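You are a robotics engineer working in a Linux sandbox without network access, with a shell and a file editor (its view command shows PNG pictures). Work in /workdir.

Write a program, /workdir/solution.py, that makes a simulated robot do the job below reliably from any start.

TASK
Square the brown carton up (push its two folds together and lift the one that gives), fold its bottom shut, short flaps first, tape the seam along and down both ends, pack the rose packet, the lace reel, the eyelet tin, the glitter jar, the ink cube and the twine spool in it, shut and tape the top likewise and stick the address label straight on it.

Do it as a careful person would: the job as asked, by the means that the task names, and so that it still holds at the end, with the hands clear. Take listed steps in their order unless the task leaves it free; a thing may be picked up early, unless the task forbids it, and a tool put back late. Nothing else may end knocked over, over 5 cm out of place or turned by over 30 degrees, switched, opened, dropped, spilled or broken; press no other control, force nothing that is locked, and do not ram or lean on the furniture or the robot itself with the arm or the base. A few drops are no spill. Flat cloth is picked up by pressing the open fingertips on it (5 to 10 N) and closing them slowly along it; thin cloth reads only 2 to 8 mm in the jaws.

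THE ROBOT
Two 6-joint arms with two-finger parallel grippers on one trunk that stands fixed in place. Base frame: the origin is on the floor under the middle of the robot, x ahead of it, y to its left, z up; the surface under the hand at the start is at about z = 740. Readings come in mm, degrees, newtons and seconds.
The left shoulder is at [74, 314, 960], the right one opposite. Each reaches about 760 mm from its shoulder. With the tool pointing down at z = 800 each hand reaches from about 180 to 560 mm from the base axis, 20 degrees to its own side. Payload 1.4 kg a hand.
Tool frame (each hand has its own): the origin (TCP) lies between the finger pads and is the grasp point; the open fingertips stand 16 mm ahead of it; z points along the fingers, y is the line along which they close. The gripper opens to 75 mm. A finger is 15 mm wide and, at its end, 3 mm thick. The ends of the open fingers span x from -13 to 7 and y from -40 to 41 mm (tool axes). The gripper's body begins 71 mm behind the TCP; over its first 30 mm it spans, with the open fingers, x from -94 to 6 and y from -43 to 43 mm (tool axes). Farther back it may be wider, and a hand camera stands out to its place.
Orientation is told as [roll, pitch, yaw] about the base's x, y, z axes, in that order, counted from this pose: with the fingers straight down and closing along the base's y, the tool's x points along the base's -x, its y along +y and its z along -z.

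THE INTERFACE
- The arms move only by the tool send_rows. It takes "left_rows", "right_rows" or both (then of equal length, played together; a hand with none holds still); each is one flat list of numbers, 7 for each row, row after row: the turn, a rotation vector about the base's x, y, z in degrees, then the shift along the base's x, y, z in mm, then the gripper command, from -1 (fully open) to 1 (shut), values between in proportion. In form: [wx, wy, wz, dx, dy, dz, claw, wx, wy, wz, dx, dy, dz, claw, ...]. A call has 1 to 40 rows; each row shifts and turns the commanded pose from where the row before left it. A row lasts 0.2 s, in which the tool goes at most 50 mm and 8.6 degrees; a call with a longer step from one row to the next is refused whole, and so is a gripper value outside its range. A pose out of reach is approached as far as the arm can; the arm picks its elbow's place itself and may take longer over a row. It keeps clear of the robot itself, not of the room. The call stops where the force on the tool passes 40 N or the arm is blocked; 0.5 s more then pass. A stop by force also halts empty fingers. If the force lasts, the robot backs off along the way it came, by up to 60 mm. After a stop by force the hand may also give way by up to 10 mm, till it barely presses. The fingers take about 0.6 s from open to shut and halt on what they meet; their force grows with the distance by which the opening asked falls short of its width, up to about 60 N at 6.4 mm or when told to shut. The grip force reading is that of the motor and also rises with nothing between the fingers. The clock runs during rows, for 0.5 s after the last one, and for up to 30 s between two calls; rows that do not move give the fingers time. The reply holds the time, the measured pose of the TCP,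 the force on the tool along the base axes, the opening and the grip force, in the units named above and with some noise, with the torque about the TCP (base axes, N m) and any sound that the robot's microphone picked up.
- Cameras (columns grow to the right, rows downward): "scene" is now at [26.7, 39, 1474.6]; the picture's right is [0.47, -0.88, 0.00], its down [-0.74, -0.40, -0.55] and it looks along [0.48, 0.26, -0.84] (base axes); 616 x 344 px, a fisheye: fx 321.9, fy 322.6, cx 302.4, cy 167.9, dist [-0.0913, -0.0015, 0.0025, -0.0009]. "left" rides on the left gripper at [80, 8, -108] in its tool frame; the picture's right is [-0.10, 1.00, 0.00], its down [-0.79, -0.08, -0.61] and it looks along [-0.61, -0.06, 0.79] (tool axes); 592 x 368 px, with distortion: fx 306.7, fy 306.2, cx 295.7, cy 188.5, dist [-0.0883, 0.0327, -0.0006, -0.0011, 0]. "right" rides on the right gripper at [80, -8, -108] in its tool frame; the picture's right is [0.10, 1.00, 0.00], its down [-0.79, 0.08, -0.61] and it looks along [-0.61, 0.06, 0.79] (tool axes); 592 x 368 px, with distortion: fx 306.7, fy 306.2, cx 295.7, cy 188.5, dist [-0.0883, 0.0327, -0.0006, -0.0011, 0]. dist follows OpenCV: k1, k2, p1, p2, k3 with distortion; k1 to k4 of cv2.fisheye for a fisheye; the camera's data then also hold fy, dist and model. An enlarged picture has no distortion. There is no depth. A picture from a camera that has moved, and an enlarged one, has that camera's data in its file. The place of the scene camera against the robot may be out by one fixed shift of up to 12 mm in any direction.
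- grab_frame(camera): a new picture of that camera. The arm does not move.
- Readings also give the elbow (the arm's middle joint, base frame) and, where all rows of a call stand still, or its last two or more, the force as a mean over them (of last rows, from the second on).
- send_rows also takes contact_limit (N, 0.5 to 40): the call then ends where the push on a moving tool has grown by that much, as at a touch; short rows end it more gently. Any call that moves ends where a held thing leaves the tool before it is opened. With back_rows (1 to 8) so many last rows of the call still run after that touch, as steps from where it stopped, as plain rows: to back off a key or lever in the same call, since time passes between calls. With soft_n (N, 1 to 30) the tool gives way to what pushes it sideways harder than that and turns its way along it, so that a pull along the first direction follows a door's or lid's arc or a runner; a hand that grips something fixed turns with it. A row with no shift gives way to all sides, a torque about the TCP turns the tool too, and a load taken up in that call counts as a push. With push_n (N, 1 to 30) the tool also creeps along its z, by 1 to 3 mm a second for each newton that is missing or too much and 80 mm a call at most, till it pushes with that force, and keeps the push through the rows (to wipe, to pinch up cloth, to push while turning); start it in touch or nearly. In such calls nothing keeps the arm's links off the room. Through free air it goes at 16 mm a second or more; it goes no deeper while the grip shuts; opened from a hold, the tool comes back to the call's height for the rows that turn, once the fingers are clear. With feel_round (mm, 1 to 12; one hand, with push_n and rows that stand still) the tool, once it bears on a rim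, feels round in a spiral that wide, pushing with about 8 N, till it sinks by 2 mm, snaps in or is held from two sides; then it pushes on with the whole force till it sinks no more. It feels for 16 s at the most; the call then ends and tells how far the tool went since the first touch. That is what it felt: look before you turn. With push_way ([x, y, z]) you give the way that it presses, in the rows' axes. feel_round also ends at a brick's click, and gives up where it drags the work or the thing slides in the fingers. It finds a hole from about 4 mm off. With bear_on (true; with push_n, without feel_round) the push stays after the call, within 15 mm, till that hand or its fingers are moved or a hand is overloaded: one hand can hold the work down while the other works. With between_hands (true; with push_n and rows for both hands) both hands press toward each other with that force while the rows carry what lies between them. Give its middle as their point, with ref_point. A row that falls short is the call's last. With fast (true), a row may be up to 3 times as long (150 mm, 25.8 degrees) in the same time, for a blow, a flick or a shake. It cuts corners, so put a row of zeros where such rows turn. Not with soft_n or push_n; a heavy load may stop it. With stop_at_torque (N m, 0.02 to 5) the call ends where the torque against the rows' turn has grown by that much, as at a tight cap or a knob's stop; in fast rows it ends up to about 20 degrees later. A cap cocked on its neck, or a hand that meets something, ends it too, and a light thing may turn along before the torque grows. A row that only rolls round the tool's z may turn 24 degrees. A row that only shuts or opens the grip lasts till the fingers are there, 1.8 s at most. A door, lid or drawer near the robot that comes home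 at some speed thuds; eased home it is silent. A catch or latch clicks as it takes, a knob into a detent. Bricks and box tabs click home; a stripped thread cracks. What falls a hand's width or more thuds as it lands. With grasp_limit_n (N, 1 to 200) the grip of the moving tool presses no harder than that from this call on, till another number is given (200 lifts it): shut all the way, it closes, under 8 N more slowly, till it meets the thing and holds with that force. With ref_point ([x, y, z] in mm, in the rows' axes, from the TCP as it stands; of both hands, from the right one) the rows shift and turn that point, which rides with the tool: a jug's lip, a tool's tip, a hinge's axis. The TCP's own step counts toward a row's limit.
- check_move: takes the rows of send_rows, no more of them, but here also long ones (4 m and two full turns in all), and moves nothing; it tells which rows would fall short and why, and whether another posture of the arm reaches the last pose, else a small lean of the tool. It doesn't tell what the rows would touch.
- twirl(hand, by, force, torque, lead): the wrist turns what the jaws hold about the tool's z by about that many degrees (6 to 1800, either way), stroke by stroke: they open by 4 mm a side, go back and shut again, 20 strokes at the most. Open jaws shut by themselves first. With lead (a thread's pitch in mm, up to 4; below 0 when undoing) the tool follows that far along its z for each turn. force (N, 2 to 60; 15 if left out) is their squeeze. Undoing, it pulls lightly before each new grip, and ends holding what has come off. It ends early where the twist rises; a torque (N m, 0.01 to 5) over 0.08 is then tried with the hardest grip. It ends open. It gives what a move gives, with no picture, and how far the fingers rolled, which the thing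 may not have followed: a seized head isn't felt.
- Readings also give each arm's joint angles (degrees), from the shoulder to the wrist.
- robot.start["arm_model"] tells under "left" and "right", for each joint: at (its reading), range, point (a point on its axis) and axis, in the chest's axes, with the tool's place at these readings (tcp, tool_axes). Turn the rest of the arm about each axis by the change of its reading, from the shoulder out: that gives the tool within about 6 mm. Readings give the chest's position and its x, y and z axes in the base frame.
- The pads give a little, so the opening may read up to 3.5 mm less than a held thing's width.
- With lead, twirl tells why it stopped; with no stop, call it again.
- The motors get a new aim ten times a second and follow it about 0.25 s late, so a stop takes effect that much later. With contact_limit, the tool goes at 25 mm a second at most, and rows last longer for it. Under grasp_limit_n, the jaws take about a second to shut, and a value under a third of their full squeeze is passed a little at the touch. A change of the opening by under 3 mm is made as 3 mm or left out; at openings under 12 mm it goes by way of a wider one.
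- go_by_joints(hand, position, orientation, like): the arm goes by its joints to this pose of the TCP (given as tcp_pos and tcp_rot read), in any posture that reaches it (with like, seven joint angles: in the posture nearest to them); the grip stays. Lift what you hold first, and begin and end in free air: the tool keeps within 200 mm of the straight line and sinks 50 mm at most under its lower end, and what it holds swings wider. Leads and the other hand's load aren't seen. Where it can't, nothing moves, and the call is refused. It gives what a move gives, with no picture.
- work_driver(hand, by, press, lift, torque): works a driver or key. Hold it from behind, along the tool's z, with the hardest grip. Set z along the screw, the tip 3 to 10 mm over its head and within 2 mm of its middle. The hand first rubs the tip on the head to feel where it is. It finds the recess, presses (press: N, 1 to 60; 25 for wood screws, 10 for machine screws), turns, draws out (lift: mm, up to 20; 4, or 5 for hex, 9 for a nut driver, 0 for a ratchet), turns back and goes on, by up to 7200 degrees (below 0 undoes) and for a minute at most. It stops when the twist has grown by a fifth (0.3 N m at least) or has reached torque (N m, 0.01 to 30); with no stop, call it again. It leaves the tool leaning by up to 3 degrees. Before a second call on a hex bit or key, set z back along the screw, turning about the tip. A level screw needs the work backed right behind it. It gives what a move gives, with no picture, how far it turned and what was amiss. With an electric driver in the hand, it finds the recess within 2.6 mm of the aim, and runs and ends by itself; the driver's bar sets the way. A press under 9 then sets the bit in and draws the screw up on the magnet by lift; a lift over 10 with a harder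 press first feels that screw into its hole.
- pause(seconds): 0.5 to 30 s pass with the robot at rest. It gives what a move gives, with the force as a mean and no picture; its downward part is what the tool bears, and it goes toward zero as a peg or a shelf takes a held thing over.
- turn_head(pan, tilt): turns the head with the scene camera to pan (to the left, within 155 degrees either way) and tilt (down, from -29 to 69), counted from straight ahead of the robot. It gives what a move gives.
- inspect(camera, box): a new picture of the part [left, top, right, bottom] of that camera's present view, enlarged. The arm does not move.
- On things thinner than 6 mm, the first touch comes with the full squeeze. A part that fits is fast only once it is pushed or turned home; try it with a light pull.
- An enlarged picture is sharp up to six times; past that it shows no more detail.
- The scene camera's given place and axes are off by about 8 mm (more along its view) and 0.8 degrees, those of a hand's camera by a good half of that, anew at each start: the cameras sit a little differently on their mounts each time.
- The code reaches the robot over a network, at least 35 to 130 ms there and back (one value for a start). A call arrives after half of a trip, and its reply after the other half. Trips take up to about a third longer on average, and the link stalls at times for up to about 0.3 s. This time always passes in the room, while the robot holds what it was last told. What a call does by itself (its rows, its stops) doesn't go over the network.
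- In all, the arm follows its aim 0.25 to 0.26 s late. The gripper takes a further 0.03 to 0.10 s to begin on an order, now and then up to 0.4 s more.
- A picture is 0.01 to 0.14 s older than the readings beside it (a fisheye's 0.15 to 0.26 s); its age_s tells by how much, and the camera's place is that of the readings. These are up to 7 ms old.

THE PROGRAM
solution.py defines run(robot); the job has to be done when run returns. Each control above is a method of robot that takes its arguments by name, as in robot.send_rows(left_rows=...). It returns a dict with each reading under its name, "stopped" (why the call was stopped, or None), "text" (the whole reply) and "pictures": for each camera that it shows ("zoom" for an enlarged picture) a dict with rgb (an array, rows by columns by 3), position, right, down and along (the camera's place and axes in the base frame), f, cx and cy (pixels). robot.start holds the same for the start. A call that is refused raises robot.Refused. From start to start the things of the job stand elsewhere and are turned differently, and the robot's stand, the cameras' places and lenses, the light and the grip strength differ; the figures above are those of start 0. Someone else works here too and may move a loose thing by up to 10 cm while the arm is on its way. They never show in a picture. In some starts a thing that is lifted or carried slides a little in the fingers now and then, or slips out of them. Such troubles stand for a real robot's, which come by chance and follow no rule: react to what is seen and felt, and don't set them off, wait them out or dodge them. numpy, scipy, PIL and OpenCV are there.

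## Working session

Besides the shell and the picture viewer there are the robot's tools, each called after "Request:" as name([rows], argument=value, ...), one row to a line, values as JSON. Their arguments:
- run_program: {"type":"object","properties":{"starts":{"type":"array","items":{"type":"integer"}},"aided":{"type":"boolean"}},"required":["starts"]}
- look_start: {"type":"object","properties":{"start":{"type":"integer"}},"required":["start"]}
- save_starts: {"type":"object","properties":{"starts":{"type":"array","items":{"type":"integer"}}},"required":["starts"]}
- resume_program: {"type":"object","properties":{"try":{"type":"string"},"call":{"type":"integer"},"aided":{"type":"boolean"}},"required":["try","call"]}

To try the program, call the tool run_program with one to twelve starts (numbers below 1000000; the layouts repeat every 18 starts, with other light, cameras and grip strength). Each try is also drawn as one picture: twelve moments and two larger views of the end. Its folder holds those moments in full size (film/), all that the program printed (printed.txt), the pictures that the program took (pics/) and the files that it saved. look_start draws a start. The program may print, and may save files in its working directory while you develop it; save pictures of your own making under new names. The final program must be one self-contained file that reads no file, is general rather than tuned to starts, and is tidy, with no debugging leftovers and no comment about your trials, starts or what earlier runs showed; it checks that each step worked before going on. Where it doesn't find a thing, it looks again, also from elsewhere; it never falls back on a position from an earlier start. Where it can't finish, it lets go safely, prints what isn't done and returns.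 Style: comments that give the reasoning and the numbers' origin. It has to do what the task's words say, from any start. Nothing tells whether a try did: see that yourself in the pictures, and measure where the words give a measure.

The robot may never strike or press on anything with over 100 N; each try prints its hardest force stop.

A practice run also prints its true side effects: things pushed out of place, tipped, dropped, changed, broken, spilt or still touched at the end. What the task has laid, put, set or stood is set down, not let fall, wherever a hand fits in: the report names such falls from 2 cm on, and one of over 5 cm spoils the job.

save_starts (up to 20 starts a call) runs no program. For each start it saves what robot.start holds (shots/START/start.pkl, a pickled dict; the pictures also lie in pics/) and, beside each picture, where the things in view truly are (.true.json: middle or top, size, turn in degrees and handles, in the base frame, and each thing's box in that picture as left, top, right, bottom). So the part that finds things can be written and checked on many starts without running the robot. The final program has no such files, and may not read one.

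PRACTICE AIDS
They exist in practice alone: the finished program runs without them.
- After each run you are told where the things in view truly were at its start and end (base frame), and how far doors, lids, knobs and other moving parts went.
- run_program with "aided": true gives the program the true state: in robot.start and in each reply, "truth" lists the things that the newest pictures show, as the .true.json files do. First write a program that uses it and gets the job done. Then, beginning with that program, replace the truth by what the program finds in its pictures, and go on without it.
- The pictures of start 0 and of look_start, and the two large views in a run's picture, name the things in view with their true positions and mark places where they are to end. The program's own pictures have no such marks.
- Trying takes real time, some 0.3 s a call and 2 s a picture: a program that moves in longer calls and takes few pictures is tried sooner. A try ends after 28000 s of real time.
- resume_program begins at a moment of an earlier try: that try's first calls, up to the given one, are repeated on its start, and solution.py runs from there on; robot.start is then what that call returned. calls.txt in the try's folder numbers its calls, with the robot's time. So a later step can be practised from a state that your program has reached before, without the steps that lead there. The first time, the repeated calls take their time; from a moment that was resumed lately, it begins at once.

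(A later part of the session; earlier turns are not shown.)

Request:
run_program(starts=[300,301,302,303,304,305,306,307,308,309])

```text
start 300: the program ran to its end; ended at 1721 s after 765 calls; force stops 0; side effects: none; picture: runs/115_start300/film.png
truly, at the start (base frame, mm): brown carton middle [477.0, -98.0, 742.0], turned -77.0 degrees; rose packet middle [469.0, 298.0, 757.0], turned -152.0 degrees; brown carton inside top [434.0, -109.0, 828.0], turned -77.0 degrees; lace reel middle [269.0, 55.0, 753.0], turned -116.0 degrees; eyelet tin middle [377.0, 127.0, 753.0], turned 112.0 degrees; glitter jar middle [623.0, 184.0, 759.0], turned 4.0 degrees; ink cube middle [506.0, 111.0, 752.0], turned -114.0 degrees; twine spool middle [322.0, 236.0, 759.0], turned -40.0 degrees; address label middle [739.0, -254.0, 815.0], turned -90.0 degrees; brown carton left bottom flap middle [382.0, -85.0, 749.0], turned to 0.0 degrees (shut 90.0, open 0.0); brown carton front bottom flap middle [386.0, -120.0, 742.0], turned to 0.0 degrees (shut 90.0, open 0.0); brown carton left wall middle [469.0, -64.0, 749.0], turned to 2.0 degrees (shut 90.0, open 0.0); brown carton back bottom flap middle [425.0, -285.0, 752.0], turned to 0.0 degrees (shut 90.0, open 0.0); brown carton back wall middle [516.0, -264.0, 752.0], turned to 178.0 degrees (shut 90.0, open 0.0); brown carton left top flap middle [557.0, -44.0, 749.0], turned to 0.0 degrees (shut 90.0, open 0.0); second stapler arm middle [416.0, 385.0, 781.0], turned to -0.0 degrees (shut 0.0, open 9.0)
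truly, at the end (base frame, mm): brown carton middle [407.0, -72.0, 792.0], turned 177.0 degrees; rose packet middle [412.0, -45.0, 764.0], turned 177.0 degrees; brown carton inside top [411.0, 14.0, 748.0], turned 177.0 degrees; lace reel middle [403.0, -17.0, 795.0], turned -69.0 degrees; eyelet tin middle [407.0, 47.0, 795.0], turned 125.0 degrees; glitter jar middle [398.0, 19.0, 763.0], turned 14.0 degrees; ink cube middle [446.0, 23.0, 759.0], turned 87.0 degrees; twine spool middle [412.0, 77.0, 762.0], turned -32.0 degrees; address label middle [411.0, -29.0, 845.0], turned -93.0 degrees; second stapler arm middle [416.0, 385.0, 781.0], turned to -0.0 degrees (shut 0.0, open 9.0); parcel tape roll middle [435.0, -690.0, 764.0], turned -90.0 degrees; stapler middle [415.0, 385.0, 756.0], turned -5.0 degrees
truly, parts that move: brown carton left bottom flap turns from 90 (shut) to 0 (open) degrees: 0 at the start, -0.1 to 156.2 on the way, 89.7 at the end; brown carton front bottom flap turns from 90 (shut) to 0 (open) degrees: 0 at the start, -0.1 to 90.4 on the way, 90 at the end; brown carton left wall turns from 90 (shut) to 0 (open) degrees: 2 at the start, 2 to 135 on the way, 87.7 at the end; brown carton back bottom flap turns from 90 (shut) to 0 (open) degrees: 0 at the start, -12.2 to 90.4 on the way, 90 at the end; brown carton back wall turns from 90 (shut) to 0 (open) degrees: 178 at the start, 45 to 178 on the way, 92.3 at the end; brown carton left top flap turns from 90 (shut) to 0 (open) degrees: 0 at the start, 0 to 157.3 on the way, 95.7 at the end; second stapler arm turns from 0 (shut) to 9 (open) degrees: -0 at the start, -0 to -0 on the way, -0 at the end; brown carton front top flap turns from 90 (shut) to 0 (open) degrees: 0 at the start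, 0 to 90.4 on the way, 90.3 at the end
At 1361 s: the tape gun has slid in the fingers.
The carton is packed, taped and labelled.

start 301: the program ran to its end; ended at 1965 s after 913 calls; force stops 0; side effects: none; picture: runs/115_start301/film.png
truly, at the start (base frame, mm): brown carton middle [344.0, -85.0, 742.0], turned -64.0 degrees; rose packet middle [613.0, 82.0, 757.0], turned 166.0 degrees; brown carton inside top [303.0, -104.0, 828.0], turned -64.0 degrees; lace reel middle [480.0, 117.0, 753.0], turned -92.0 degrees; eyelet tin middle [324.0, 312.0, 753.0], turned 0.0 degrees; glitter jar middle [335.0, 172.0, 759.0], turned -100.0 degrees; ink cube middle [404.0, 299.0, 752.0], turned 85.0 degrees; twine spool middle [460.0, 210.0, 759.0], turned -22.0 degrees; address label middle [653.0, -276.0, 815.0], turned -93.0 degrees; brown carton left bottom flap middle [247.0, -92.0, 749.0], turned to 0.0 degrees (shut 90.0, open 0.0); brown carton left wall middle [328.0, -53.0, 749.0], turned to 2.0 degrees (shut 90.0, open 0.0); brown carton front bottom flap middle [259.0, -126.0, 742.0], turned to 0.0 degrees (shut 90.0, open 0.0); second stapler arm middle [416.0, 385.0, 781.0], turned to -0.0 degrees (shut 0.0, open 9.0); brown carton left top flap middle [409.0, -14.0, 749.0], turned to 0.0 degrees (shut 90.0, open 0.0); brown carton front top flap middle [428.0, -44.0, 742.0], turned to 0.0 degrees (shut 90.0, open 0.0); stapler middle [415.0, 385.0, 756.0], turned -5.0 degrees
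truly, at the end (base frame, mm): brown carton middle [405.0, -45.0, 792.0], turned -180.0 degrees; rose packet middle [407.0, -17.0, 764.0], turned -180.0 degrees; brown carton inside top [404.0, 42.0, 748.0], turned -180.0 degrees; lace reel middle [395.0, 9.0, 795.0], turned 6.0 degrees; eyelet tin middle [394.0, 75.0, 795.0], turned 26.0 degrees; glitter jar middle [387.0, 48.0, 763.0], turned -78.0 degrees; ink cube middle [434.0, 52.0, 759.0], turned 90.0 degrees; twine spool middle [404.0, 104.0, 762.0], turned -10.0 degrees; address label middle [406.0, -6.0, 845.0], turned -90.0 degrees; parcel tape roll middle [435.0, -690.0, 764.0], turned -90.0 degrees; red tape gun middle [461.0, -501.0, 769.0], turned 5.0 degrees; second stapler arm middle [416.0, 385.0, 781.0], turned to -0.0 degrees (shut 0.0, open 9.0)
truly, parts that move: brown carton left bottom flap turns from 90 (shut) to 0 (open) degrees: 0 at the start, 0 to 155.6 on the way, 89.7 at the end; brown carton left wall turns from 90 (shut) to 0 (open) degrees: 2 at the start, 2 to 135 on the way, 87.7 at the end; brown carton front bottom flap turns from 90 (shut) to 0 (open) degrees: 0 at the start, -0.1 to 90.4 on the way, 90 at the end; second stapler arm turns from 0 (shut) to 9 (open) degrees: -0 at the start, -0 to -0 on the way, -0 at the end; brown carton left top flap turns from 90 (shut) to 0 (open) degrees: 0 at the start, 0 to 156.5 on the way, 95.1 at the end; brown carton front top flap turns from 90 (shut) to 0 (open) degrees: 0 at the start, 0 to 90.4 on the way, 90.3 at the end; brown carton back bottom flap turns from 90 (shut) to 0 (open) degrees: 0 at the start, -13.2 to 90.4 on the way, 90 at the end; brown carton back wall turns from 90 (shut) to 0 (open) degrees: 178 at the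 start, 45 to 178 on the way, 92.3 at the end
At 681 s: the right arm was stopped on its way.
At 1747 s: the right arm was stopped on its way.
The carton is packed, taped and labelled.

start 302: the program ran to its end; ended at 1763 s after 801 calls; force stops 0; side effects: none; picture: runs/115_start302/film.png
truly, at the start (base frame, mm): brown carton middle [505.0, -165.0, 742.0], turned -90.0 degrees; rose packet middle [646.0, 40.0, 757.0], turned 150.0 degrees; brown carton inside top [460.0, -165.0, 828.0], turned -90.0 degrees; lace reel middle [485.0, 186.0, 753.0], turned 102.0 degrees; eyelet tin middle [664.0, 211.0, 753.0], turned 176.0 degrees; glitter jar middle [377.0, 236.0, 759.0], turned 6.0 degrees; ink cube middle [691.0, -208.0, 752.0], turned 174.0 degrees; twine spool middle [433.0, -5.0, 759.0], turned 9.0 degrees; brown carton front bottom flap middle [411.0, -165.0, 742.0], turned to 0.0 degrees (shut 90.0, open 0.0); brown carton left bottom flap middle [415.0, -130.0, 749.0], turned to 0.0 degrees (shut 90.0, open 0.0); brown carton back bottom flap middle [411.0, -335.0, 752.0], turned to 0.0 degrees (shut 90.0, open 0.0); brown carton left wall middle [505.0, -130.0, 749.0], turned to 2.0 degrees (shut 90.0, open 0.0); brown carton back wall middle [505.0, -335.0, 752.0], turned to 178.0 degrees (shut 90.0, open 0.0); brown carton left top flap middle [595.0, -130.0, 749.0], turned to 0.0 degrees (shut 90.0, open 0.0); brown carton front top flap middle [599.0, -165.0, 742.0], turned to 0.0 degrees (shut 90.0, open 0.0); second stapler arm middle [516.0, 285.0, 781.0], turned to -0.0 degrees (shut 0.0, open 9.0)
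truly, at the end (base frame, mm): brown carton middle [412.0, -66.0, 792.0], turned 177.0 degrees; rose packet middle [407.0, -37.0, 763.0], turned 179.0 degrees; brown carton inside top [416.0, 20.0, 748.0], turned 177.0 degrees; lace reel middle [410.0, -12.0, 794.0], turned 130.0 degrees; eyelet tin middle [411.0, 54.0, 795.0], turned 90.0 degrees; glitter jar middle [401.0, 24.0, 763.0], turned 13.0 degrees; ink cube middle [453.0, 26.0, 759.0], turned -5.0 degrees; twine spool middle [415.0, 82.0, 762.0], turned 24.0 degrees; address label middle [414.0, -21.0, 845.0], turned -93.0 degrees
truly, parts that move: brown carton front bottom flap turns from 90 (shut) to 0 (open) degrees: 0 at the start, -0.1 to 90.4 on the way, 90 at the end; brown carton left bottom flap turns from 90 (shut) to 0 (open) degrees: 0 at the start, -0.2 to 158 on the way, 89.7 at the end; brown carton back bottom flap turns from 90 (shut) to 0 (open) degrees: 0 at the start, -12.1 to 90.4 on the way, 90 at the end; brown carton left wall turns from 90 (shut) to 0 (open) degrees: 2 at the start, 2 to 135 on the way, 87.7 at the end; brown carton back wall turns from 90 (shut) to 0 (open) degrees: 178 at the start, 45 to 178 on the way, 92.3 at the end; brown carton left top flap turns from 90 (shut) to 0 (open) degrees: 0 at the start, 0 to 155.2 on the way, 94.4 at the end; brown carton front top flap turns from 90 (shut) to 0 (open) degrees: 0 at the start, 0 to 90.4 on the way, 90.4 at the end; second stapler arm turns from 0 (shut) to 9 (open) degrees: -0 at the start, -0 to -0 on the way, -0 at the end
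The carton is packed, taped and labelled.

start 303: the program ran to its end; ended at 1610 s after 733 calls; force stops 0; side effects: none; picture: runs/115_start303/film.png
truly, at the start (base frame, mm): brown carton middle [455.0, -65.0, 742.0], turned -90.0 degrees; rose packet middle [633.0, 302.0, 757.0], turned 84.0 degrees; brown carton inside top [410.0, -65.0, 828.0], turned -90.0 degrees; lace reel middle [309.0, 333.0, 753.0], turned 30.0 degrees; eyelet tin middle [344.0, 213.0, 753.0], turned -8.0 degrees; glitter jar middle [481.0, 277.0, 759.0], turned -14.0 degrees; ink cube middle [659.0, 15.0, 752.0], turned 34.0 degrees; twine spool middle [413.0, 309.0, 759.0], turned 90.0 degrees; address label middle [690.0, -280.0, 815.0], turned -90.0 degrees; brown carton front bottom flap middle [361.0, -65.0, 742.0], turned to 0.0 degrees (shut 90.0, open 0.0); brown carton left bottom flap middle [365.0, -30.0, 749.0], turned to 0.0 degrees (shut 90.0, open 0.0); brown carton back bottom flap middle [361.0, -235.0, 752.0], turned to 0.0 degrees (shut 90.0, open 0.0); brown carton left wall middle [455.0, -30.0, 749.0], turned to 2.0 degrees (shut 90.0, open 0.0); brown carton back wall middle [455.0, -235.0, 752.0], turned to 178.0 degrees (shut 90.0, open 0.0); second stapler arm middle [466.0, 385.0, 781.0], turned to -0.0 degrees (shut 0.0, open 9.0); stapler middle [465.0, 385.0, 756.0], turned -5.0 degrees
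truly, at the end (base frame, mm): brown carton middle [410.0, -66.0, 792.0], turned 177.0 degrees; rose packet middle [413.0, -39.0, 764.0], turned -3.0 degrees; brown carton inside top [415.0, 20.0, 748.0], turned 177.0 degrees; lace reel middle [409.0, -12.0, 795.0], turned 20.0 degrees; eyelet tin middle [411.0, 53.0, 795.0], turned 6.0 degrees; glitter jar middle [401.0, 24.0, 763.0], turned -12.0 degrees; ink cube middle [449.0, 27.0, 759.0], turned 87.0 degrees; twine spool middle [420.0, 82.0, 762.0], turned 94.0 degrees; address label middle [415.0, -22.0, 845.0], turned -93.0 degrees; second stapler arm middle [466.0, 385.0, 781.0], turned to -0.0 degrees (shut 0.0, open 9.0); red tape gun middle [469.0, -515.0, 769.0], turned 9.0 degrees; parcel tape roll middle [485.0, -690.0, 764.0], turned -90.0 degrees
truly, parts that move: brown carton front bottom flap turns from 90 (shut) to 0 (open) degrees: 0 at the start, -0.1 to 90.5 on the way, 90 at the end; brown carton left bottom flap turns from 90 (shut) to 0 (open) degrees: 0 at the start, -0.1 to 159.1 on the way, 89.7 at the end; brown carton back bottom flap turns from 90 (shut) to 0 (open) degrees: 0 at the start, -12.8 to 90.5 on the way, 90 at the end; brown carton left wall turns from 90 (shut) to 0 (open) degrees: 2 at the start, 2 to 135 on the way, 88.3 at the end; brown carton back wall turns from 90 (shut) to 0 (open) degrees: 178 at the start, 45 to 178 on the way, 91.7 at the end; second stapler arm turns from 0 (shut) to 9 (open) degrees: -0 at the start, -0 to -0 on the way, -0 at the end; brown carton front top flap turns from 90 (shut) to 0 (open) degrees: 0 at the start, 0 to 90.5 on the way, 90.4 at the end; brown carton left top flap turns from 90 (shut) to 0 (open) degrees: 0 at the start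, 0 to 156.5 on the way, 95.2 at the end
The carton is packed, taped and labelled.

start 304: the program ran to its end; ended at 1558 s after 710 calls; force stops 0; side effects: none; picture: runs/115_start304/film.png
truly, at the start (base frame, mm): brown carton middle [455.0, -15.0, 742.0], turned -90.0 degrees; rose packet middle [323.0, 338.0, 757.0], turned 29.0 degrees; brown carton inside top [410.0, -15.0, 828.0], turned -90.0 degrees; lace reel middle [474.0, 312.0, 753.0], turned -40.0 degrees; eyelet tin middle [573.0, 200.0, 753.0], turned 61.0 degrees; glitter jar middle [646.0, 329.0, 759.0], turned 164.0 degrees; ink cube middle [642.0, 25.0, 752.0], turned 23.0 degrees; twine spool middle [317.0, 253.0, 759.0], turned 69.0 degrees; address label middle [690.0, -230.0, 815.0], turned -90.0 degrees; red tape gun middle [469.0, -466.0, 769.0], turned 10.0 degrees; brown carton right bottom flap middle [365.0, -220.0, 745.0], turned to -0.0 degrees (shut 90.0, open 0.0); brown carton left bottom flap middle [365.0, 20.0, 749.0], turned to 0.0 degrees (shut 90.0, open 0.0); brown carton back bottom flap middle [361.0, -185.0, 752.0], turned to 0.0 degrees (shut 90.0, open 0.0); second stapler arm middle [466.0, 435.0, 781.0], turned to -0.0 degrees (shut 0.0, open 9.0); brown carton right wall middle [455.0, -220.0, 745.0], turned to 2.0 degrees (shut 90.0, open 0.0); brown carton left wall middle [455.0, 20.0, 749.0], turned to 2.0 degrees (shut 90.0, open 0.0)
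truly, at the end (base frame, mm): brown carton middle [403.0, -60.0, 792.0], turned 179.0 degrees; rose packet middle [406.0, -33.0, 764.0], turned -1.0 degrees; brown carton inside top [404.0, 26.0, 748.0], turned 179.0 degrees; lace reel middle [400.0, -7.0, 795.0], turned -43.0 degrees; eyelet tin middle [400.0, 59.0, 795.0], turned 71.0 degrees; glitter jar middle [394.0, 30.0, 763.0], turned 160.0 degrees; ink cube middle [442.0, 35.0, 759.0], turned 88.0 degrees; twine spool middle [408.0, 88.0, 762.0], turned 78.0 degrees; address label middle [403.0, -17.0, 845.0], turned -91.0 degrees; second stapler arm middle [466.0, 435.0, 781.0], turned to -0.0 degrees (shut 0.0, open 9.0); parcel tape roll middle [485.0, -640.0, 764.0], turned -90.0 degrees; red tape gun middle [469.0, -465.0, 769.0], turned 9.0 degrees
truly, parts that move: brown carton right bottom flap turns from 90 (shut) to 0 (open) degrees: -0 at the start, -0.1 to 158.2 on the way, 89.7 at the end; brown carton left bottom flap turns from 90 (shut) to 0 (open) degrees: 0 at the start, 0 to 156.6 on the way, 89.7 at the end; brown carton back bottom flap turns from 90 (shut) to 0 (open) degrees: 0 at the start, -12.7 to 90.4 on the way, 90 at the end; second stapler arm turns from 0 (shut) to 9 (open) degrees: -0 at the start, -0 to -0 on the way, -0 at the end; brown carton right wall turns from 90 (shut) to 0 (open) degrees: 2 at the start, 2 to 94 on the way, 87.7 at the end; brown carton left wall turns from 90 (shut) to 0 (open) degrees: 2 at the start, 2 to 135 on the way, 87.7 at the end; brown carton back wall turns from 90 (shut) to 0 (open) degrees: 178 at the start, 45 to 178 on the way, 92.3 at the end; brown carton right top flap turns from 90 (shut) to 0 (open) degrees: -0 at the start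, -0 to 159 on the way, 96.8 at the end
The carton is packed, taped and labelled.

start 305: the program ran to its end; ended at 1603 s after 750 calls; force stops 0; side effects: none; picture: runs/115_start305/film.png
truly, at the start (base frame, mm): brown carton middle [286.0, -82.0, 742.0], turned -80.0 degrees; rose packet middle [342.0, 130.0, 757.0], turned -176.0 degrees; brown carton inside top [242.0, -90.0, 828.0], turned -80.0 degrees; lace reel middle [289.0, 284.0, 753.0], turned -155.0 degrees; eyelet tin middle [235.0, 154.0, 753.0], turned 135.0 degrees; glitter jar middle [385.0, 227.0, 759.0], turned -175.0 degrees; ink cube middle [557.0, 225.0, 752.0], turned 162.0 degrees; twine spool middle [555.0, 132.0, 759.0], turned 96.0 degrees; address label middle [570.0, -327.0, 815.0], turned -98.0 degrees; brown carton left wall middle [279.0, -47.0, 749.0], turned to 2.0 degrees (shut 90.0, open 0.0); brown carton left bottom flap middle [191.0, -63.0, 749.0], turned to 0.0 degrees (shut 90.0, open 0.0); brown carton front bottom flap middle [193.0, -98.0, 742.0], turned to 0.0 degrees (shut 90.0, open 0.0); brown carton left top flap middle [368.0, -31.0, 749.0], turned to 0.0 degrees (shut 90.0, open 0.0); brown carton front top flap middle [378.0, -65.0, 742.0], turned to 0.0 degrees (shut 90.0, open 0.0); brown carton back wall middle [316.0, -249.0, 752.0], turned to 178.0 degrees (shut 90.0, open 0.0); brown carton back bottom flap middle [224.0, -266.0, 752.0], turned to 0.0 degrees (shut 90.0, open 0.0)
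truly, at the end (base frame, mm): brown carton middle [405.0, -68.0, 792.0], turned 177.0 degrees; rose packet middle [408.0, -40.0, 764.0], turned 177.0 degrees; brown carton inside top [409.0, 19.0, 748.0], turned 177.0 degrees; lace reel middle [403.0, -11.0, 795.0], turned -124.0 degrees; eyelet tin middle [402.0, 53.0, 795.0], turned 69.0 degrees; glitter jar middle [395.0, 23.0, 763.0], turned -135.0 degrees; ink cube middle [444.0, 28.0, 759.0], turned 176.0 degrees; twine spool middle [412.0, 81.0, 762.0], turned 130.0 degrees; address label middle [408.0, -24.0, 845.0], turned -93.0 degrees; second stapler arm middle [366.0, 385.0, 781.0], turned to -0.0 degrees (shut 0.0, open 9.0); red tape gun middle [356.0, -462.0, 769.0], turned -1.0 degrees; parcel tape roll middle [385.0, -690.0, 764.0], turned -90.0 degrees; stapler middle [365.0, 385.0, 756.0], turned -5.0 degrees
truly, parts that move: brown carton left wall turns from 90 (shut) to 0 (open) degrees: 2 at the start, 2 to 135 on the way, 87.7 at the end; brown carton left bottom flap turns from 90 (shut) to 0 (open) degrees: 0 at the start, -0.1 to 158.6 on the way, 89.7 at the end; brown carton front bottom flap turns from 90 (shut) to 0 (open) degrees: 0 at the start, -0.1 to 90.4 on the way, 90 at the end; brown carton left top flap turns from 90 (shut) to 0 (open) degrees: 0 at the start, 0 to 160.1 on the way, 97.3 at the end; brown carton front top flap turns from 90 (shut) to 0 (open) degrees: 0 at the start, 0 to 90.5 on the way, 90.3 at the end; brown carton back wall turns from 90 (shut) to 0 (open) degrees: 178 at the start, 45 to 178 on the way, 92.3 at the end; brown carton back bottom flap turns from 90 (shut) to 0 (open) degrees: 0 at the start, -12.9 to 90.4 on the way, 90 at the end;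 second stapler arm turns from 0 (shut) to 9 (open) degrees: -0 at the start, -0 to -0 on the way, -0 at the end
The carton is packed, taped and labelled.

start 306: the program ran to its end; ended at 1571 s after 725 calls; force stops 0; side effects: none; picture: runs/115_start306/film.png
truly, at the start (base frame, mm): brown carton middle [405.0, 35.0, 742.0], turned -90.0 degrees; rose packet middle [387.0, 220.0, 757.0], turned 75.0 degrees; brown carton inside top [360.0, 35.0, 828.0], turned -90.0 degrees; lace reel middle [267.0, 219.0, 753.0], turned 16.0 degrees; eyelet tin middle [332.0, 386.0, 753.0], turned 11.0 degrees; glitter jar middle [620.0, 325.0, 759.0], turned 45.0 degrees; ink cube middle [603.0, 218.0, 752.0], turned 109.0 degrees; twine spool middle [607.0, 117.0, 759.0], turned -140.0 degrees; address label middle [640.0, -180.0, 815.0], turned -90.0 degrees; brown carton back bottom flap middle [311.0, -135.0, 752.0], turned to 0.0 degrees (shut 90.0, open 0.0); brown carton front bottom flap middle [311.0, 35.0, 742.0], turned to 0.0 degrees (shut 90.0, open 0.0); brown carton left bottom flap middle [315.0, 70.0, 749.0], turned to 0.0 degrees (shut 90.0, open 0.0); brown carton back wall middle [405.0, -135.0, 752.0], turned to 178.0 degrees (shut 90.0, open 0.0); second stapler arm middle [416.0, 485.0, 781.0], turned to -0.0 degrees (shut 0.0, open 9.0); brown carton left wall middle [405.0, 70.0, 749.0], turned to 2.0 degrees (shut 90.0, open 0.0); stapler middle [415.0, 485.0, 756.0], turned -5.0 degrees
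truly, at the end (base frame, mm): brown carton middle [403.0, -61.0, 792.0], turned 179.0 degrees; rose packet middle [403.0, -33.0, 764.0], turned -1.0 degrees; brown carton inside top [404.0, 26.0, 748.0], turned 179.0 degrees; lace reel middle [397.0, -7.0, 795.0], turned 66.0 degrees; eyelet tin middle [400.0, 57.0, 795.0], turned -8.0 degrees; glitter jar middle [390.0, 30.0, 763.0], turned 44.0 degrees; ink cube middle [438.0, 33.0, 759.0], turned 88.0 degrees; twine spool middle [405.0, 87.0, 762.0], turned -137.0 degrees; address label middle [404.0, -16.0, 845.0], turned -90.0 degrees; second stapler arm middle [417.0, 485.0, 781.0], turned to -0.0 degrees (shut 0.0, open 9.0); parcel tape roll middle [435.0, -590.0, 764.0], turned -90.0 degrees; red tape gun middle [415.0, -416.0, 769.0], turned 10.0 degrees; stapler middle [415.0, 485.0, 756.0], turned -4.0 degrees
truly, parts that move: brown carton back bottom flap turns from 90 (shut) to 0 (open) degrees: 0 at the start, -13.1 to 90.4 on the way, 90 at the end; brown carton front bottom flap turns from 90 (shut) to 0 (open) degrees: 0 at the start, -0.1 to 90.4 on the way, 90 at the end; brown carton left bottom flap turns from 90 (shut) to 0 (open) degrees: 0 at the start, -0.1 to 158.7 on the way, 89.7 at the end; brown carton back wall turns from 90 (shut) to 0 (open) degrees: 178 at the start, 45 to 178 on the way, 92.3 at the end; second stapler arm turns from 0 (shut) to 9 (open) degrees: -0 at the start, -0 to -0 on the way, -0 at the end; brown carton left wall turns from 90 (shut) to 0 (open) degrees: 2 at the start, 2 to 135 on the way, 87.7 at the end; brown carton back top flap turns from 90 (shut) to 0 (open) degrees: 0 at the start, -1.6 to 90.5 on the way, 90.4 at the end; brown carton front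 top flap turns from 90 (shut) to 0 (open) degrees: 0 at the start, -0.4 to 90.4 on the way, 90.3 at the end
The carton is packed, taped and labelled.

start 307: the program ran to its end; ended at 1457 s after 650 calls; force stops 0; side effects: none; picture: runs/115_start307/film.png
truly, at the start (base frame, mm): brown carton middle [454.0, 7.0, 742.0], turned -78.0 degrees; rose packet middle [617.0, 363.0, 757.0], turned 134.0 degrees; brown carton inside top [410.0, -2.0, 828.0], turned -78.0 degrees; lace reel middle [335.0, 168.0, 753.0], turned 90.0 degrees; eyelet tin middle [420.0, 217.0, 753.0], turned 70.0 degrees; glitter jar middle [414.0, 353.0, 759.0], turned 172.0 degrees; ink cube middle [559.0, 221.0, 752.0], turned 86.0 degrees; twine spool middle [633.0, 150.0, 759.0], turned -155.0 degrees; address label middle [711.0, -242.0, 815.0], turned -111.0 degrees; brown carton left bottom flap middle [359.0, 24.0, 749.0], turned to 0.0 degrees (shut 90.0, open 0.0); brown carton front bottom flap middle [362.0, -12.0, 742.0], turned to 0.0 degrees (shut 90.0, open 0.0); brown carton back bottom flap middle [397.0, -178.0, 752.0], turned to 0.0 degrees (shut 90.0, open 0.0); brown carton left wall middle [447.0, 42.0, 749.0], turned to 2.0 degrees (shut 90.0, open 0.0); second stapler arm middle [466.0, 435.0, 781.0], turned to -0.0 degrees (shut 0.0, open 9.0); brown carton back wall middle [488.0, -159.0, 752.0], turned to 178.0 degrees (shut 90.0, open 0.0); brown carton left top flap middle [535.0, 60.0, 749.0], turned to 0.0 degrees (shut 90.0, open 0.0)
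truly, at the end (base frame, mm): brown carton middle [393.0, -131.0, 876.0], turned 1.0 degrees; rose packet middle [617.0, 363.0, 757.0], turned 134.0 degrees; brown carton inside top [391.0, -45.0, 921.0], turned 1.0 degrees; lace reel middle [335.0, 168.0, 753.0], turned 90.0 degrees; eyelet tin middle [391.0, 274.0, 753.0], turned 49.0 degrees; glitter jar middle [414.0, 353.0, 759.0], turned 172.0 degrees; ink cube middle [559.0, 221.0, 752.0], turned 86.0 degrees; twine spool middle [633.0, 150.0, 759.0], turned -155.0 degrees; address label middle [711.0, -242.0, 815.0], turned -111.0 degrees; red tape gun middle [345.0, -359.0, 769.0], turned 64.0 degrees; second stapler arm middle [466.0, 435.0, 781.0], turned to -0.0 degrees (shut 0.0, open 9.0); parcel tape roll middle [485.0, -640.0, 764.0], turned -90.0 degrees
truly, parts that move: brown carton left bottom flap turns from 90 (shut) to 0 (open) degrees: 0 at the start, 0 to 157.5 on the way, 95.6 at the end; brown carton front bottom flap turns from 90 (shut) to 0 (open) degrees: 0 at the start, -0.1 to 90.4 on the way, 90.3 at the end; brown carton back bottom flap turns from 90 (shut) to 0 (open) degrees: 0 at the start, -13.2 to 90.4 on the way, 90.4 at the end; brown carton left wall turns from 90 (shut) to 0 (open) degrees: 2 at the start, 2 to 135 on the way, 87.9 at the end; second stapler arm turns from 0 (shut) to 9 (open) degrees: -0 at the start, -0 to -0 on the way, -0 at the end; brown carton back wall turns from 90 (shut) to 0 (open) degrees: 178 at the start, 45 to 178 on the way, 92.1 at the end; brown carton left top flap turns from 90 (shut) to 0 (open) degrees: 0 at the start, 0 to 1.9 on the way, 1 at the end; brown carton front top flap turns from 90 (shut) to 0 (open) degrees: 0 at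 the start, -0.1 to 1.3 on the way, 0.9 at the end
At 672 s: the tape gun's roller does not find the carton where it should be.
At 849 s: the tape gun's roller does not find the carton where it should be.
At 1028 s: the tape gun's roller does not find the carton where it should be.
At 1208 s: the tape gun's roller does not find the carton where it should be.
At 1420 s: the tape gun's roller does not find the carton where it should be.
Giving up: the tape gun's roller does not find the carton where it should be.  Not done: shutting and taping the bottom, turning the carton over, packing the twine spool, packing the rose packet, packing the glitter jar, packing the ink cube, packing the eyelet tin, packing the lace reel, shutting and taping the top, putting the tape gun back, sticking the label on.

start 308: the program ran to its end; ended at 1529 s after 712 calls; force stops 0; side effects: none; picture: runs/115_start308/film.png
truly, at the start (base frame, mm): brown carton middle [441.0, -62.0, 742.0], turned -87.0 degrees; rose packet middle [486.0, 156.0, 757.0], turned -131.0 degrees; brown carton inside top [396.0, -64.0, 828.0], turned -87.0 degrees; lace reel middle [329.0, 250.0, 753.0], turned 83.0 degrees; eyelet tin middle [395.0, 327.0, 753.0], turned 15.0 degrees; glitter jar middle [681.0, 59.0, 759.0], turned -96.0 degrees; ink cube middle [653.0, 267.0, 752.0], turned -26.0 degrees; twine spool middle [568.0, 335.0, 759.0], turned -142.0 degrees; address label middle [751.0, -222.0, 815.0], turned -89.0 degrees; brown carton left bottom flap middle [349.0, -32.0, 749.0], turned to 0.0 degrees (shut 90.0, open 0.0); brown carton front bottom flap middle [347.0, -67.0, 742.0], turned to 0.0 degrees (shut 90.0, open 0.0); brown carton left wall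 middle [439.0, -27.0, 749.0], turned to 2.0 degrees (shut 90.0, open 0.0); brown carton back bottom flap middle [357.0, -237.0, 752.0], turned to 0.0 degrees (shut 90.0, open 0.0); second stapler arm middle [466.0, 435.0, 781.0], turned to -0.0 degrees (shut 0.0, open 9.0); brown carton back wall middle [450.0, -231.0, 752.0], turned to 178.0 degrees (shut 90.0, open 0.0); brown carton left top flap middle [528.0, -22.0, 749.0], turned to 0.0 degrees (shut 90.0, open 0.0)
truly, at the end (base frame, mm): brown carton middle [401.0, -65.0, 792.0], turned 178.0 degrees; rose packet middle [406.0, -33.0, 764.0], turned 179.0 degrees; lace reel middle [482.0, 136.0, 753.0], turned 84.0 degrees; eyelet tin middle [396.0, 58.0, 795.0], turned 8.0 degrees; glitter jar middle [391.0, 28.0, 763.0], turned -77.0 degrees; ink cube middle [441.0, 30.0, 759.0], turned 0.0 degrees; twine spool middle [408.0, 84.0, 762.0], turned -158.0 degrees; address label middle [404.0, -19.0, 845.0], turned -92.0 degrees; second stapler arm middle [466.0, 435.0, 781.0], turned to -0.0 degrees (shut 0.0, open 9.0); parcel tape roll middle [485.0, -640.0, 764.0], turned -90.0 degrees
truly, parts that move: brown carton left bottom flap turns from 90 (shut) to 0 (open) degrees: 0 at the start, 0 to 158 on the way, 89.7 at the end; brown carton front bottom flap turns from 90 (shut) to 0 (open) degrees: 0 at the start, -0.1 to 90.4 on the way, 90 at the end; brown carton left wall turns from 90 (shut) to 0 (open) degrees: 2 at the start, 2 to 135 on the way, 87.7 at the end; brown carton back bottom flap turns from 90 (shut) to 0 (open) degrees: 0 at the start, -12.9 to 90.4 on the way, 90 at the end; second stapler arm turns from 0 (shut) to 9 (open) degrees: -0 at the start, -0 to -0 on the way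, -0 at the end; brown carton back wall turns from 90 (shut) to 0 (open) degrees: 178 at the start, 45 to 178 on the way, 92.3 at the end; brown carton left top flap turns from 90 (shut) to 0 (open) degrees: 0 at the start, 0 to 157.9 on the way, 96 at the end; brown carton front top flap turns from 90 (shut) to 0 (open) degrees: 0 at the start, 0 to 90.4 on the way, 90.3 at the end
At 1075 s: the left arm was stopped on its way.
The lace reel should be in the carton, but does not show upright there.
The carton is packed, taped and labelled.

start 309: the program ran to its end; ended at 1552 s after 699 calls; force stops 0; side effects: none; picture: runs/115_start309/film.png
truly, at the start (base frame, mm): brown carton middle [482.0, -10.0, 742.0], turned -78.0 degrees; rose packet middle [644.0, 306.0, 757.0], turned -168.0 degrees; brown carton inside top [438.0, -19.0, 828.0], turned -78.0 degrees; lace reel middle [320.0, 154.0, 753.0], turned 75.0 degrees; eyelet tin middle [519.0, 340.0, 753.0], turned 3.0 degrees; glitter jar middle [536.0, 244.0, 759.0], turned 102.0 degrees; ink cube middle [324.0, 275.0, 752.0], turned -83.0 degrees; twine spool middle [406.0, 250.0, 759.0], turned -80.0 degrees; brown carton left bottom flap middle [386.0, 6.0, 749.0], turned to 0.0 degrees (shut 90.0, open 0.0); brown carton front bottom flap middle [390.0, -30.0, 742.0], turned to 0.0 degrees (shut 90.0, open 0.0); second stapler arm middle [466.0, 435.0, 781.0], turned to -0.0 degrees (shut 0.0, open 9.0); brown carton left wall middle [474.0, 24.0, 749.0], turned to 2.0 degrees (shut 90.0, open 0.0); brown carton back bottom flap middle [426.0, -196.0, 752.0], turned to 0.0 degrees (shut 90.0, open 0.0); stapler middle [465.0, 435.0, 756.0], turned -5.0 degrees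; brown carton back wall middle [517.0, -176.0, 752.0], turned to 178.0 degrees (shut 90.0, open 0.0); brown carton left top flap middle [562.0, 43.0, 749.0], turned to 0.0 degrees (shut 90.0, open 0.0)
truly, at the end (base frame, mm): brown carton middle [408.0, -70.0, 792.0], turned 177.0 degrees; rose packet middle [410.0, -43.0, 764.0], turned 177.0 degrees; brown carton inside top [414.0, 16.0, 748.0], turned 177.0 degrees; lace reel middle [405.0, -16.0, 795.0], turned 41.0 degrees; eyelet tin middle [409.0, 54.0, 795.0], turned -7.0 degrees; glitter jar middle [399.0, 23.0, 763.0], turned 106.0 degrees; ink cube middle [448.0, 27.0, 759.0], turned -4.0 degrees; twine spool middle [415.0, 78.0, 762.0], turned -68.0 degrees; address label middle [409.0, -20.0, 845.0], turned -92.0 degrees; second stapler arm middle [466.0, 435.0, 781.0], turned to -0.0 degrees (shut 0.0, open 9.0); parcel tape roll middle [485.0, -640.0, 764.0], turned -90.0 degrees; stapler middle [465.0, 435.0, 756.0], turned -5.0 degrees
truly, parts that move: brown carton left bottom flap turns from 90 (shut) to 0 (open) degrees: 0 at the start, 0 to 157.6 on the way, 89.7 at the end; brown carton front bottom flap turns from 90 (shut) to 0 (open) degrees: 0 at the start, -0.1 to 90.4 on the way, 90 at the end; second stapler arm turns from 0 (shut) to 9 (open) degrees: -0 at the start, -0 to -0 on the way, -0 at the end; brown carton left wall turns from 90 (shut) to 0 (open) degrees: 2 at the start, 2 to 135 on the way, 87.7 at the end; brown carton back bottom flap turns from 90 (shut) to 0 (open) degrees: 0 at the start, -12.4 to 90.4 on the way, 90 at the end; brown carton back wall turns from 90 (shut) to 0 (open) degrees: 178 at the start, 45 to 178 on the way, 92.3 at the end; brown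 carton left top flap turns from 90 (shut) to 0 (open) degrees: 0 at the start, 0 to 154.2 on the way, 93.7 at the end; brown carton front top flap turns from 90 (shut) to 0 (open) degrees: 0 at the start, 0 to 90.4 on the way, 90.3 at the end
The carton is packed, taped and labelled.
```

```bash
cd /workdir; cat src/13_pack.py; tail -n 400 runs/115_start308/calls.txt | cut -c1-200 | grep -n -i "stop" | head
```

```text
# ------------------------------------------------------------------- turning over, packing

FLOOR = TABLE + 2 * BOARD
GRAVITY_CENTRE = 66.0                 # above the bottom of the open carton, from its plates' areas


# The short flaps will sweep both ends of the box, so everything goes across its middle: four things
# on the floor and two on top of them.  For each: u (to the right) and v (away from the robot) where
# it is set down, the height above the floor that it stands at, and how the hand has to lean there
# (to the right, and away) to get its camera and its wrist between the flaps.  The hand cannot get
# to the long walls, so the first two are then pushed there, to the v that is given last.
PLACES = {"twine spool": (0, 6, -2, 5, 6, 62), "rose packet": (3, -12, 0, 7, 1, -59),
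          "glitter jar": (-10, 3, -1, 2, 6, None), "ink cube": (36, 9, 0, 20, 8, None),
          "eyelet tin": (-4, 33, 36, 2, 13, None), "lace reel": (-4, -33, 36, 4, -10, None)}


class Packing(Taping):
    """Turns the carton right way up and fills it."""

    def quarter_turn(self):
        """Tips the carton away from the robot, squeezed between the two hands' shut fingertips.

        They hold it at its centre of gravity, so their friction is enough for it to follow as they
        twist by 77 degrees; the table does the rest.  Returns where the hands left that centre.
        """
        rig, place, height = self.rig, self.seam(), LENGTH / 2 + BOARD
        # Of the spots that are held: u, and how far ahead the edge is that the carton tips over.
        along, ahead = (self.off_middle(), GRAVITY_CENTRE) if self.carton.on_end else (0, height)
        inward = {arm: -arm.side * place.v for arm in rig.arms}
        spots = {arm: place(along, 0, TABLE) - (WIDTH / 2 + BOARD + 1) * way for arm, way in inward.items()}

        def aim(arm, u, z, twist, out=0, force=0):
            return Aim(spots[arm] + u * place.u + z * EZ - out * inward[arm],
                       turn(place.v, twist) @ leaning(inward[arm], 48, -place.u)).pushing(force * inward[arm])

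        def both(*stages, **options):
            rig.follow({arm: [aim(arm, *stage) for stage in stages] for arm in rig.arms}, **options)

        for arm in rig.arms:
            rig.travel(arm, aim(arm, 0, height + 15, -55, 28), 0)
        both((0, height, -55, 8))
        rig.settle(*rig.arms, within=1.5)
        both((0, height, -55), (0, height, -55, -2, 3), step=3, rest=1)
        for arm, way in inward.items():
            spots[arm] = spots[arm] + way * ((arm.pose.tip - spots[arm]) @ way)
        both((0, height, -55, 0, 15), step=4, rest=1)
        summit = np.degrees(np.arctan2(ahead, height))
        both(*[(-angle / 2.5, 8 + ahead * sin(min(angle, summit)) + height * cos(min(angle, summit)), angle - 55, 0, 15)
               for angle in (0, 15, 30, 45, 60, 77)], step=6)
        self.mark("turned")
        both((-22, ahead + 27, 22, 0, 15), (0, ahead + 2, 22, 0, 15), step=4, rest=1)
        self.mark("landed")
        if max((arm.lag @ way for arm, way in inward.items())) > 12:
            raise Trouble("the carton slipped from between the hands")
        both((0, ahead + 2, 22), (0, ahead + 2, 22, 10), step=4)
        both((0, ahead + 30, 0, 40))
        return place(along, 0, 0)

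    def off_middle(self):
        """Where the centre of gravity lies along u when the carton stands on end."""
        return (LONG_WALL + BOARD) / 2 - GRAVITY_CENTRE

    def turn_over(self):
        """Bottom up and right way up, the carton has the same outline; only the tape tells which it is."""
        held = self.carton.place.centre
        for _ in range(5):
            place, corner = Place(held, self.seam().yaw), self.carton.corner
            shut = Carton(place, corner=corner, short=(90, 90), long=(90, 90))
            self.see_carton(["corner"], [shut, shut.but(place=Place(place(-self.off_middle(), 0, 0), place.yaw), on_end=True)])
            if not self.carton.on_end and self.taped_share() < 0.5:
                self.note_carton(Carton(self.carton.place, corner=self.carton.corner, shut_below=True))
                return self.see_carton(["corner"])
            held = self.quarter_turn()
        raise Trouble("the carton does not turn over")

    def crosswise(self):
        """The carton's place with u to the right."""
        return Place(self.carton.place.centre, -90 + wrap(self.carton.place.yaw + 90, 180))

    def way_in(self, aim):
        """Aims from above the flaps down to near one in the box.  High up, the hand must lean to reach."""
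        outward, box = unit(at_height(aim.tip - self.left.points[0], 0)), self.crosswise()
        # It comes in a little aside, so that neither its camera nor its back can land on a flap.
        near = aim.shifted(30 * EZ + np.interp((aim.tip - box.centre) @ box.u, (36, 60), (11, -6)) * box.u)
        return [Aim(at_height(near.tip + share * (box.centre - near.tip), TABLE + z), turn(np.cross(outward, EZ), lean) @ aim.axes)
                for z, lean, share in ((235, 16, 0.5), (165, 5, 0.3), (115, 0, 0))] + [near]

    def box_axes(self, lean, roll):
        u = self.crosswise().u
        return turn(u, roll) @ leaning(u, lean)

    def in_box(self, grasp):
        """The aim that sets a held thing on its place, tilted as far as the hand leans otherwise than it did."""
        box, thing = self.crosswise(), grasp.thing
        u, v, height, lean, roll, _ = PLACES[thing.name]
        upright = grasp.at(Place(ZERO, box.yaw - grasp.yaw), 0)
        rotation = self.box_axes(lean, roll) @ upright.axes.T
        foot = box(u, v, FLOOR + height + thing.size[0] / 2 * norm(rotation[:2, 2]))
        return Aim(foot + rotation @ upright.tip, rotation @ upright.axes)

    def take_for_packing(self, thing):
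        """Picks a thing up with a lean that suits its place in the box, if need be after moving it."""
        box, lean, moved = self.crosswise(), PLACES[thing.name][3], False
        round_carton = [Block(box(200, 0, TABLE), box.axes, (LENGTH / 2 + 255, 190, 50))]
        for _ in range(7):
            grasp = next((g for g in self.grasps(self.left, thing, thing.place, lean) if abs(g.pitch - lean) < 17), None)
            if grasp and (moved or grasp.merit > 2):
                if self.pick(grasp):
                    return grasp
            elif self.move_aside(thing, round_carton) or grasp:
                moved = True
            else:
                break
        raise Trouble(f"the left hand gets no hold on the {thing.name}")

    def set_in_box(self, thing):
        """Leaves the hand in the box, above the thing, and returns the aim at which it let go."""
        rig, arm = self.rig, self.left
        grasp = self.take_for_packing(thing)
        self.see_carton(park=False)
        aim = self.in_box(grasp)
        way = self.way_in(aim)
        rig.travel(arm, way[0])
        self.check_hold(grasp)
        rig.move(arm, *way[1:3], step=15)
        rig.settle(arm, within=1.5)
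        rig.move(arm, way[3], aim.shifted(12 * EZ), step=8)
        rig.move(arm, aim.shifted(-EZ), step=3)
        self.mark("set")
        rig.grip(arm, thing.size[1] + 6)
        arm.release()
        self.note(thing, None)
        rig.move(arm, aim.shifted(22 * EZ), way[3], step=8)
        return aim

    def pushes(self, thing, u, v):
        """Pairs of aims between which the shut fingers push a thing from a spot to its place in the box:
        with their sloping backs to a wall, and with their flat sides out of the right flap's way."""
        def touching(point, u, v):
            axes = self.box_axes(np.interp(u + point[0], (-20, 29, 60, 85), (0, 18, 36, 44)), np.interp(v, (-58, -30, -4, 16, 56), (-17, -2, 0, 10, 20)))
            return Aim(self.crosswise()(u, v, FLOOR + top) - axes @ point, axes)

        goal, _, height, _, _, wall = PLACES[thing.name]
        (length, width, _), top, pairs = thing.size / 2, height + thing.height, []
        if wall and abs(wall) - abs(v) > 5:
            side = np.sign(wall)
            pairs.append([touching(vec(-3, 7 * side, -11), u, at - side * width) for at in (v - 6 * side, wall + 2 * side)])
        elif u + length > LENGTH / 2 - np.sqrt(FLAP**2 - (SHORT_WALL - BOARD / 2 - top)**2):
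            pairs.append([touching(vec(6, 0, -11), at + length, np.clip(v, -54, 54)) for at in (u + 9, goal)])
        return pairs

    def push(self, start, end, inside):
        """Makes one such push, and leaves the hand above where it ended."""
        rig, arm, way = self.rig, self.left, self.way_in(start)
        if not inside:
            rig.travel(arm, way[0], 0)
            rig.move(arm, *way[1:3], step=15)
        if arm.jaws:
            rig.grip(arm, 0)
        rig.move(arm, way[3], start.shifted(16 * EZ), start, step=8)
        rig.move(arm, end, step=4)
        rig.settle(arm, within=1.5)
        self.mark("pushed")
        clear = end.shifted(6 * EZ + 5 * unit(start.tip - end.tip))
        rig.move(arm, clear, self.way_in(clear)[3], step=8)
        return clear

    def see_in_box(self, thing):
        """A thing's u and v in the box, or None.  The near flap hides it from the scene camera."""
        for v, roll in ((20, 20), (-15, 5)):                     # what glares from one side may not from another
            box = self.crosswise()
            self.rig.travel(self.left, Aim(box(-30, v, TABLE + 240), turn(box.u, roll) @ leaning(heading(box.yaw + 15), 20 - roll)), FULL_OPEN)
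            view = self.eyes.take(self.left)
            found = self.eyes.find(view, thing, box.centre, 100, base=FLOOR + PLACES[thing.name][2])
            self.packed(thing, view, found)
            self.see_carton()
            if found:
                return tuple((found.centre - self.carton.place.centre) @ self.crosswise().axes)[:2]
        return None

    def pack(self, thing):
        # Nearer than for taping, so that the hand reaches into the carton upright.
        station = vec(max(345, self.rig.terrain.near_edge + 65), max(self.work[1], -25), 0)
        try:
            self.find_fallen()
        except Trouble:
            if not thing.fallen:
                raise
            self.note(thing, None)                               # it is not on the table, so it fell into the carton
        spot = None
        for _ in range(3):
            self.bring(90, station)                              # pushing may have shifted it
            last = None
            if thing.place:
                last, spot = self.set_in_box(thing), PLACES[thing.name][:2]
            for start, end in self.pushes(thing, *spot) if spot else ():
                last = self.push(start, end, inside=last is not None)
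            if last:
                self.rig.move(self.left, *self.way_in(last)[::-1], step=20)
            spot = self.see_in_box(thing)
            if spot is None:
                print(f"The {thing.name} should be in the carton, but does not show upright there.")
            if spot is None or not self.pushes(thing, *spot):
                return

    def packed(self, *a):
        pass
```

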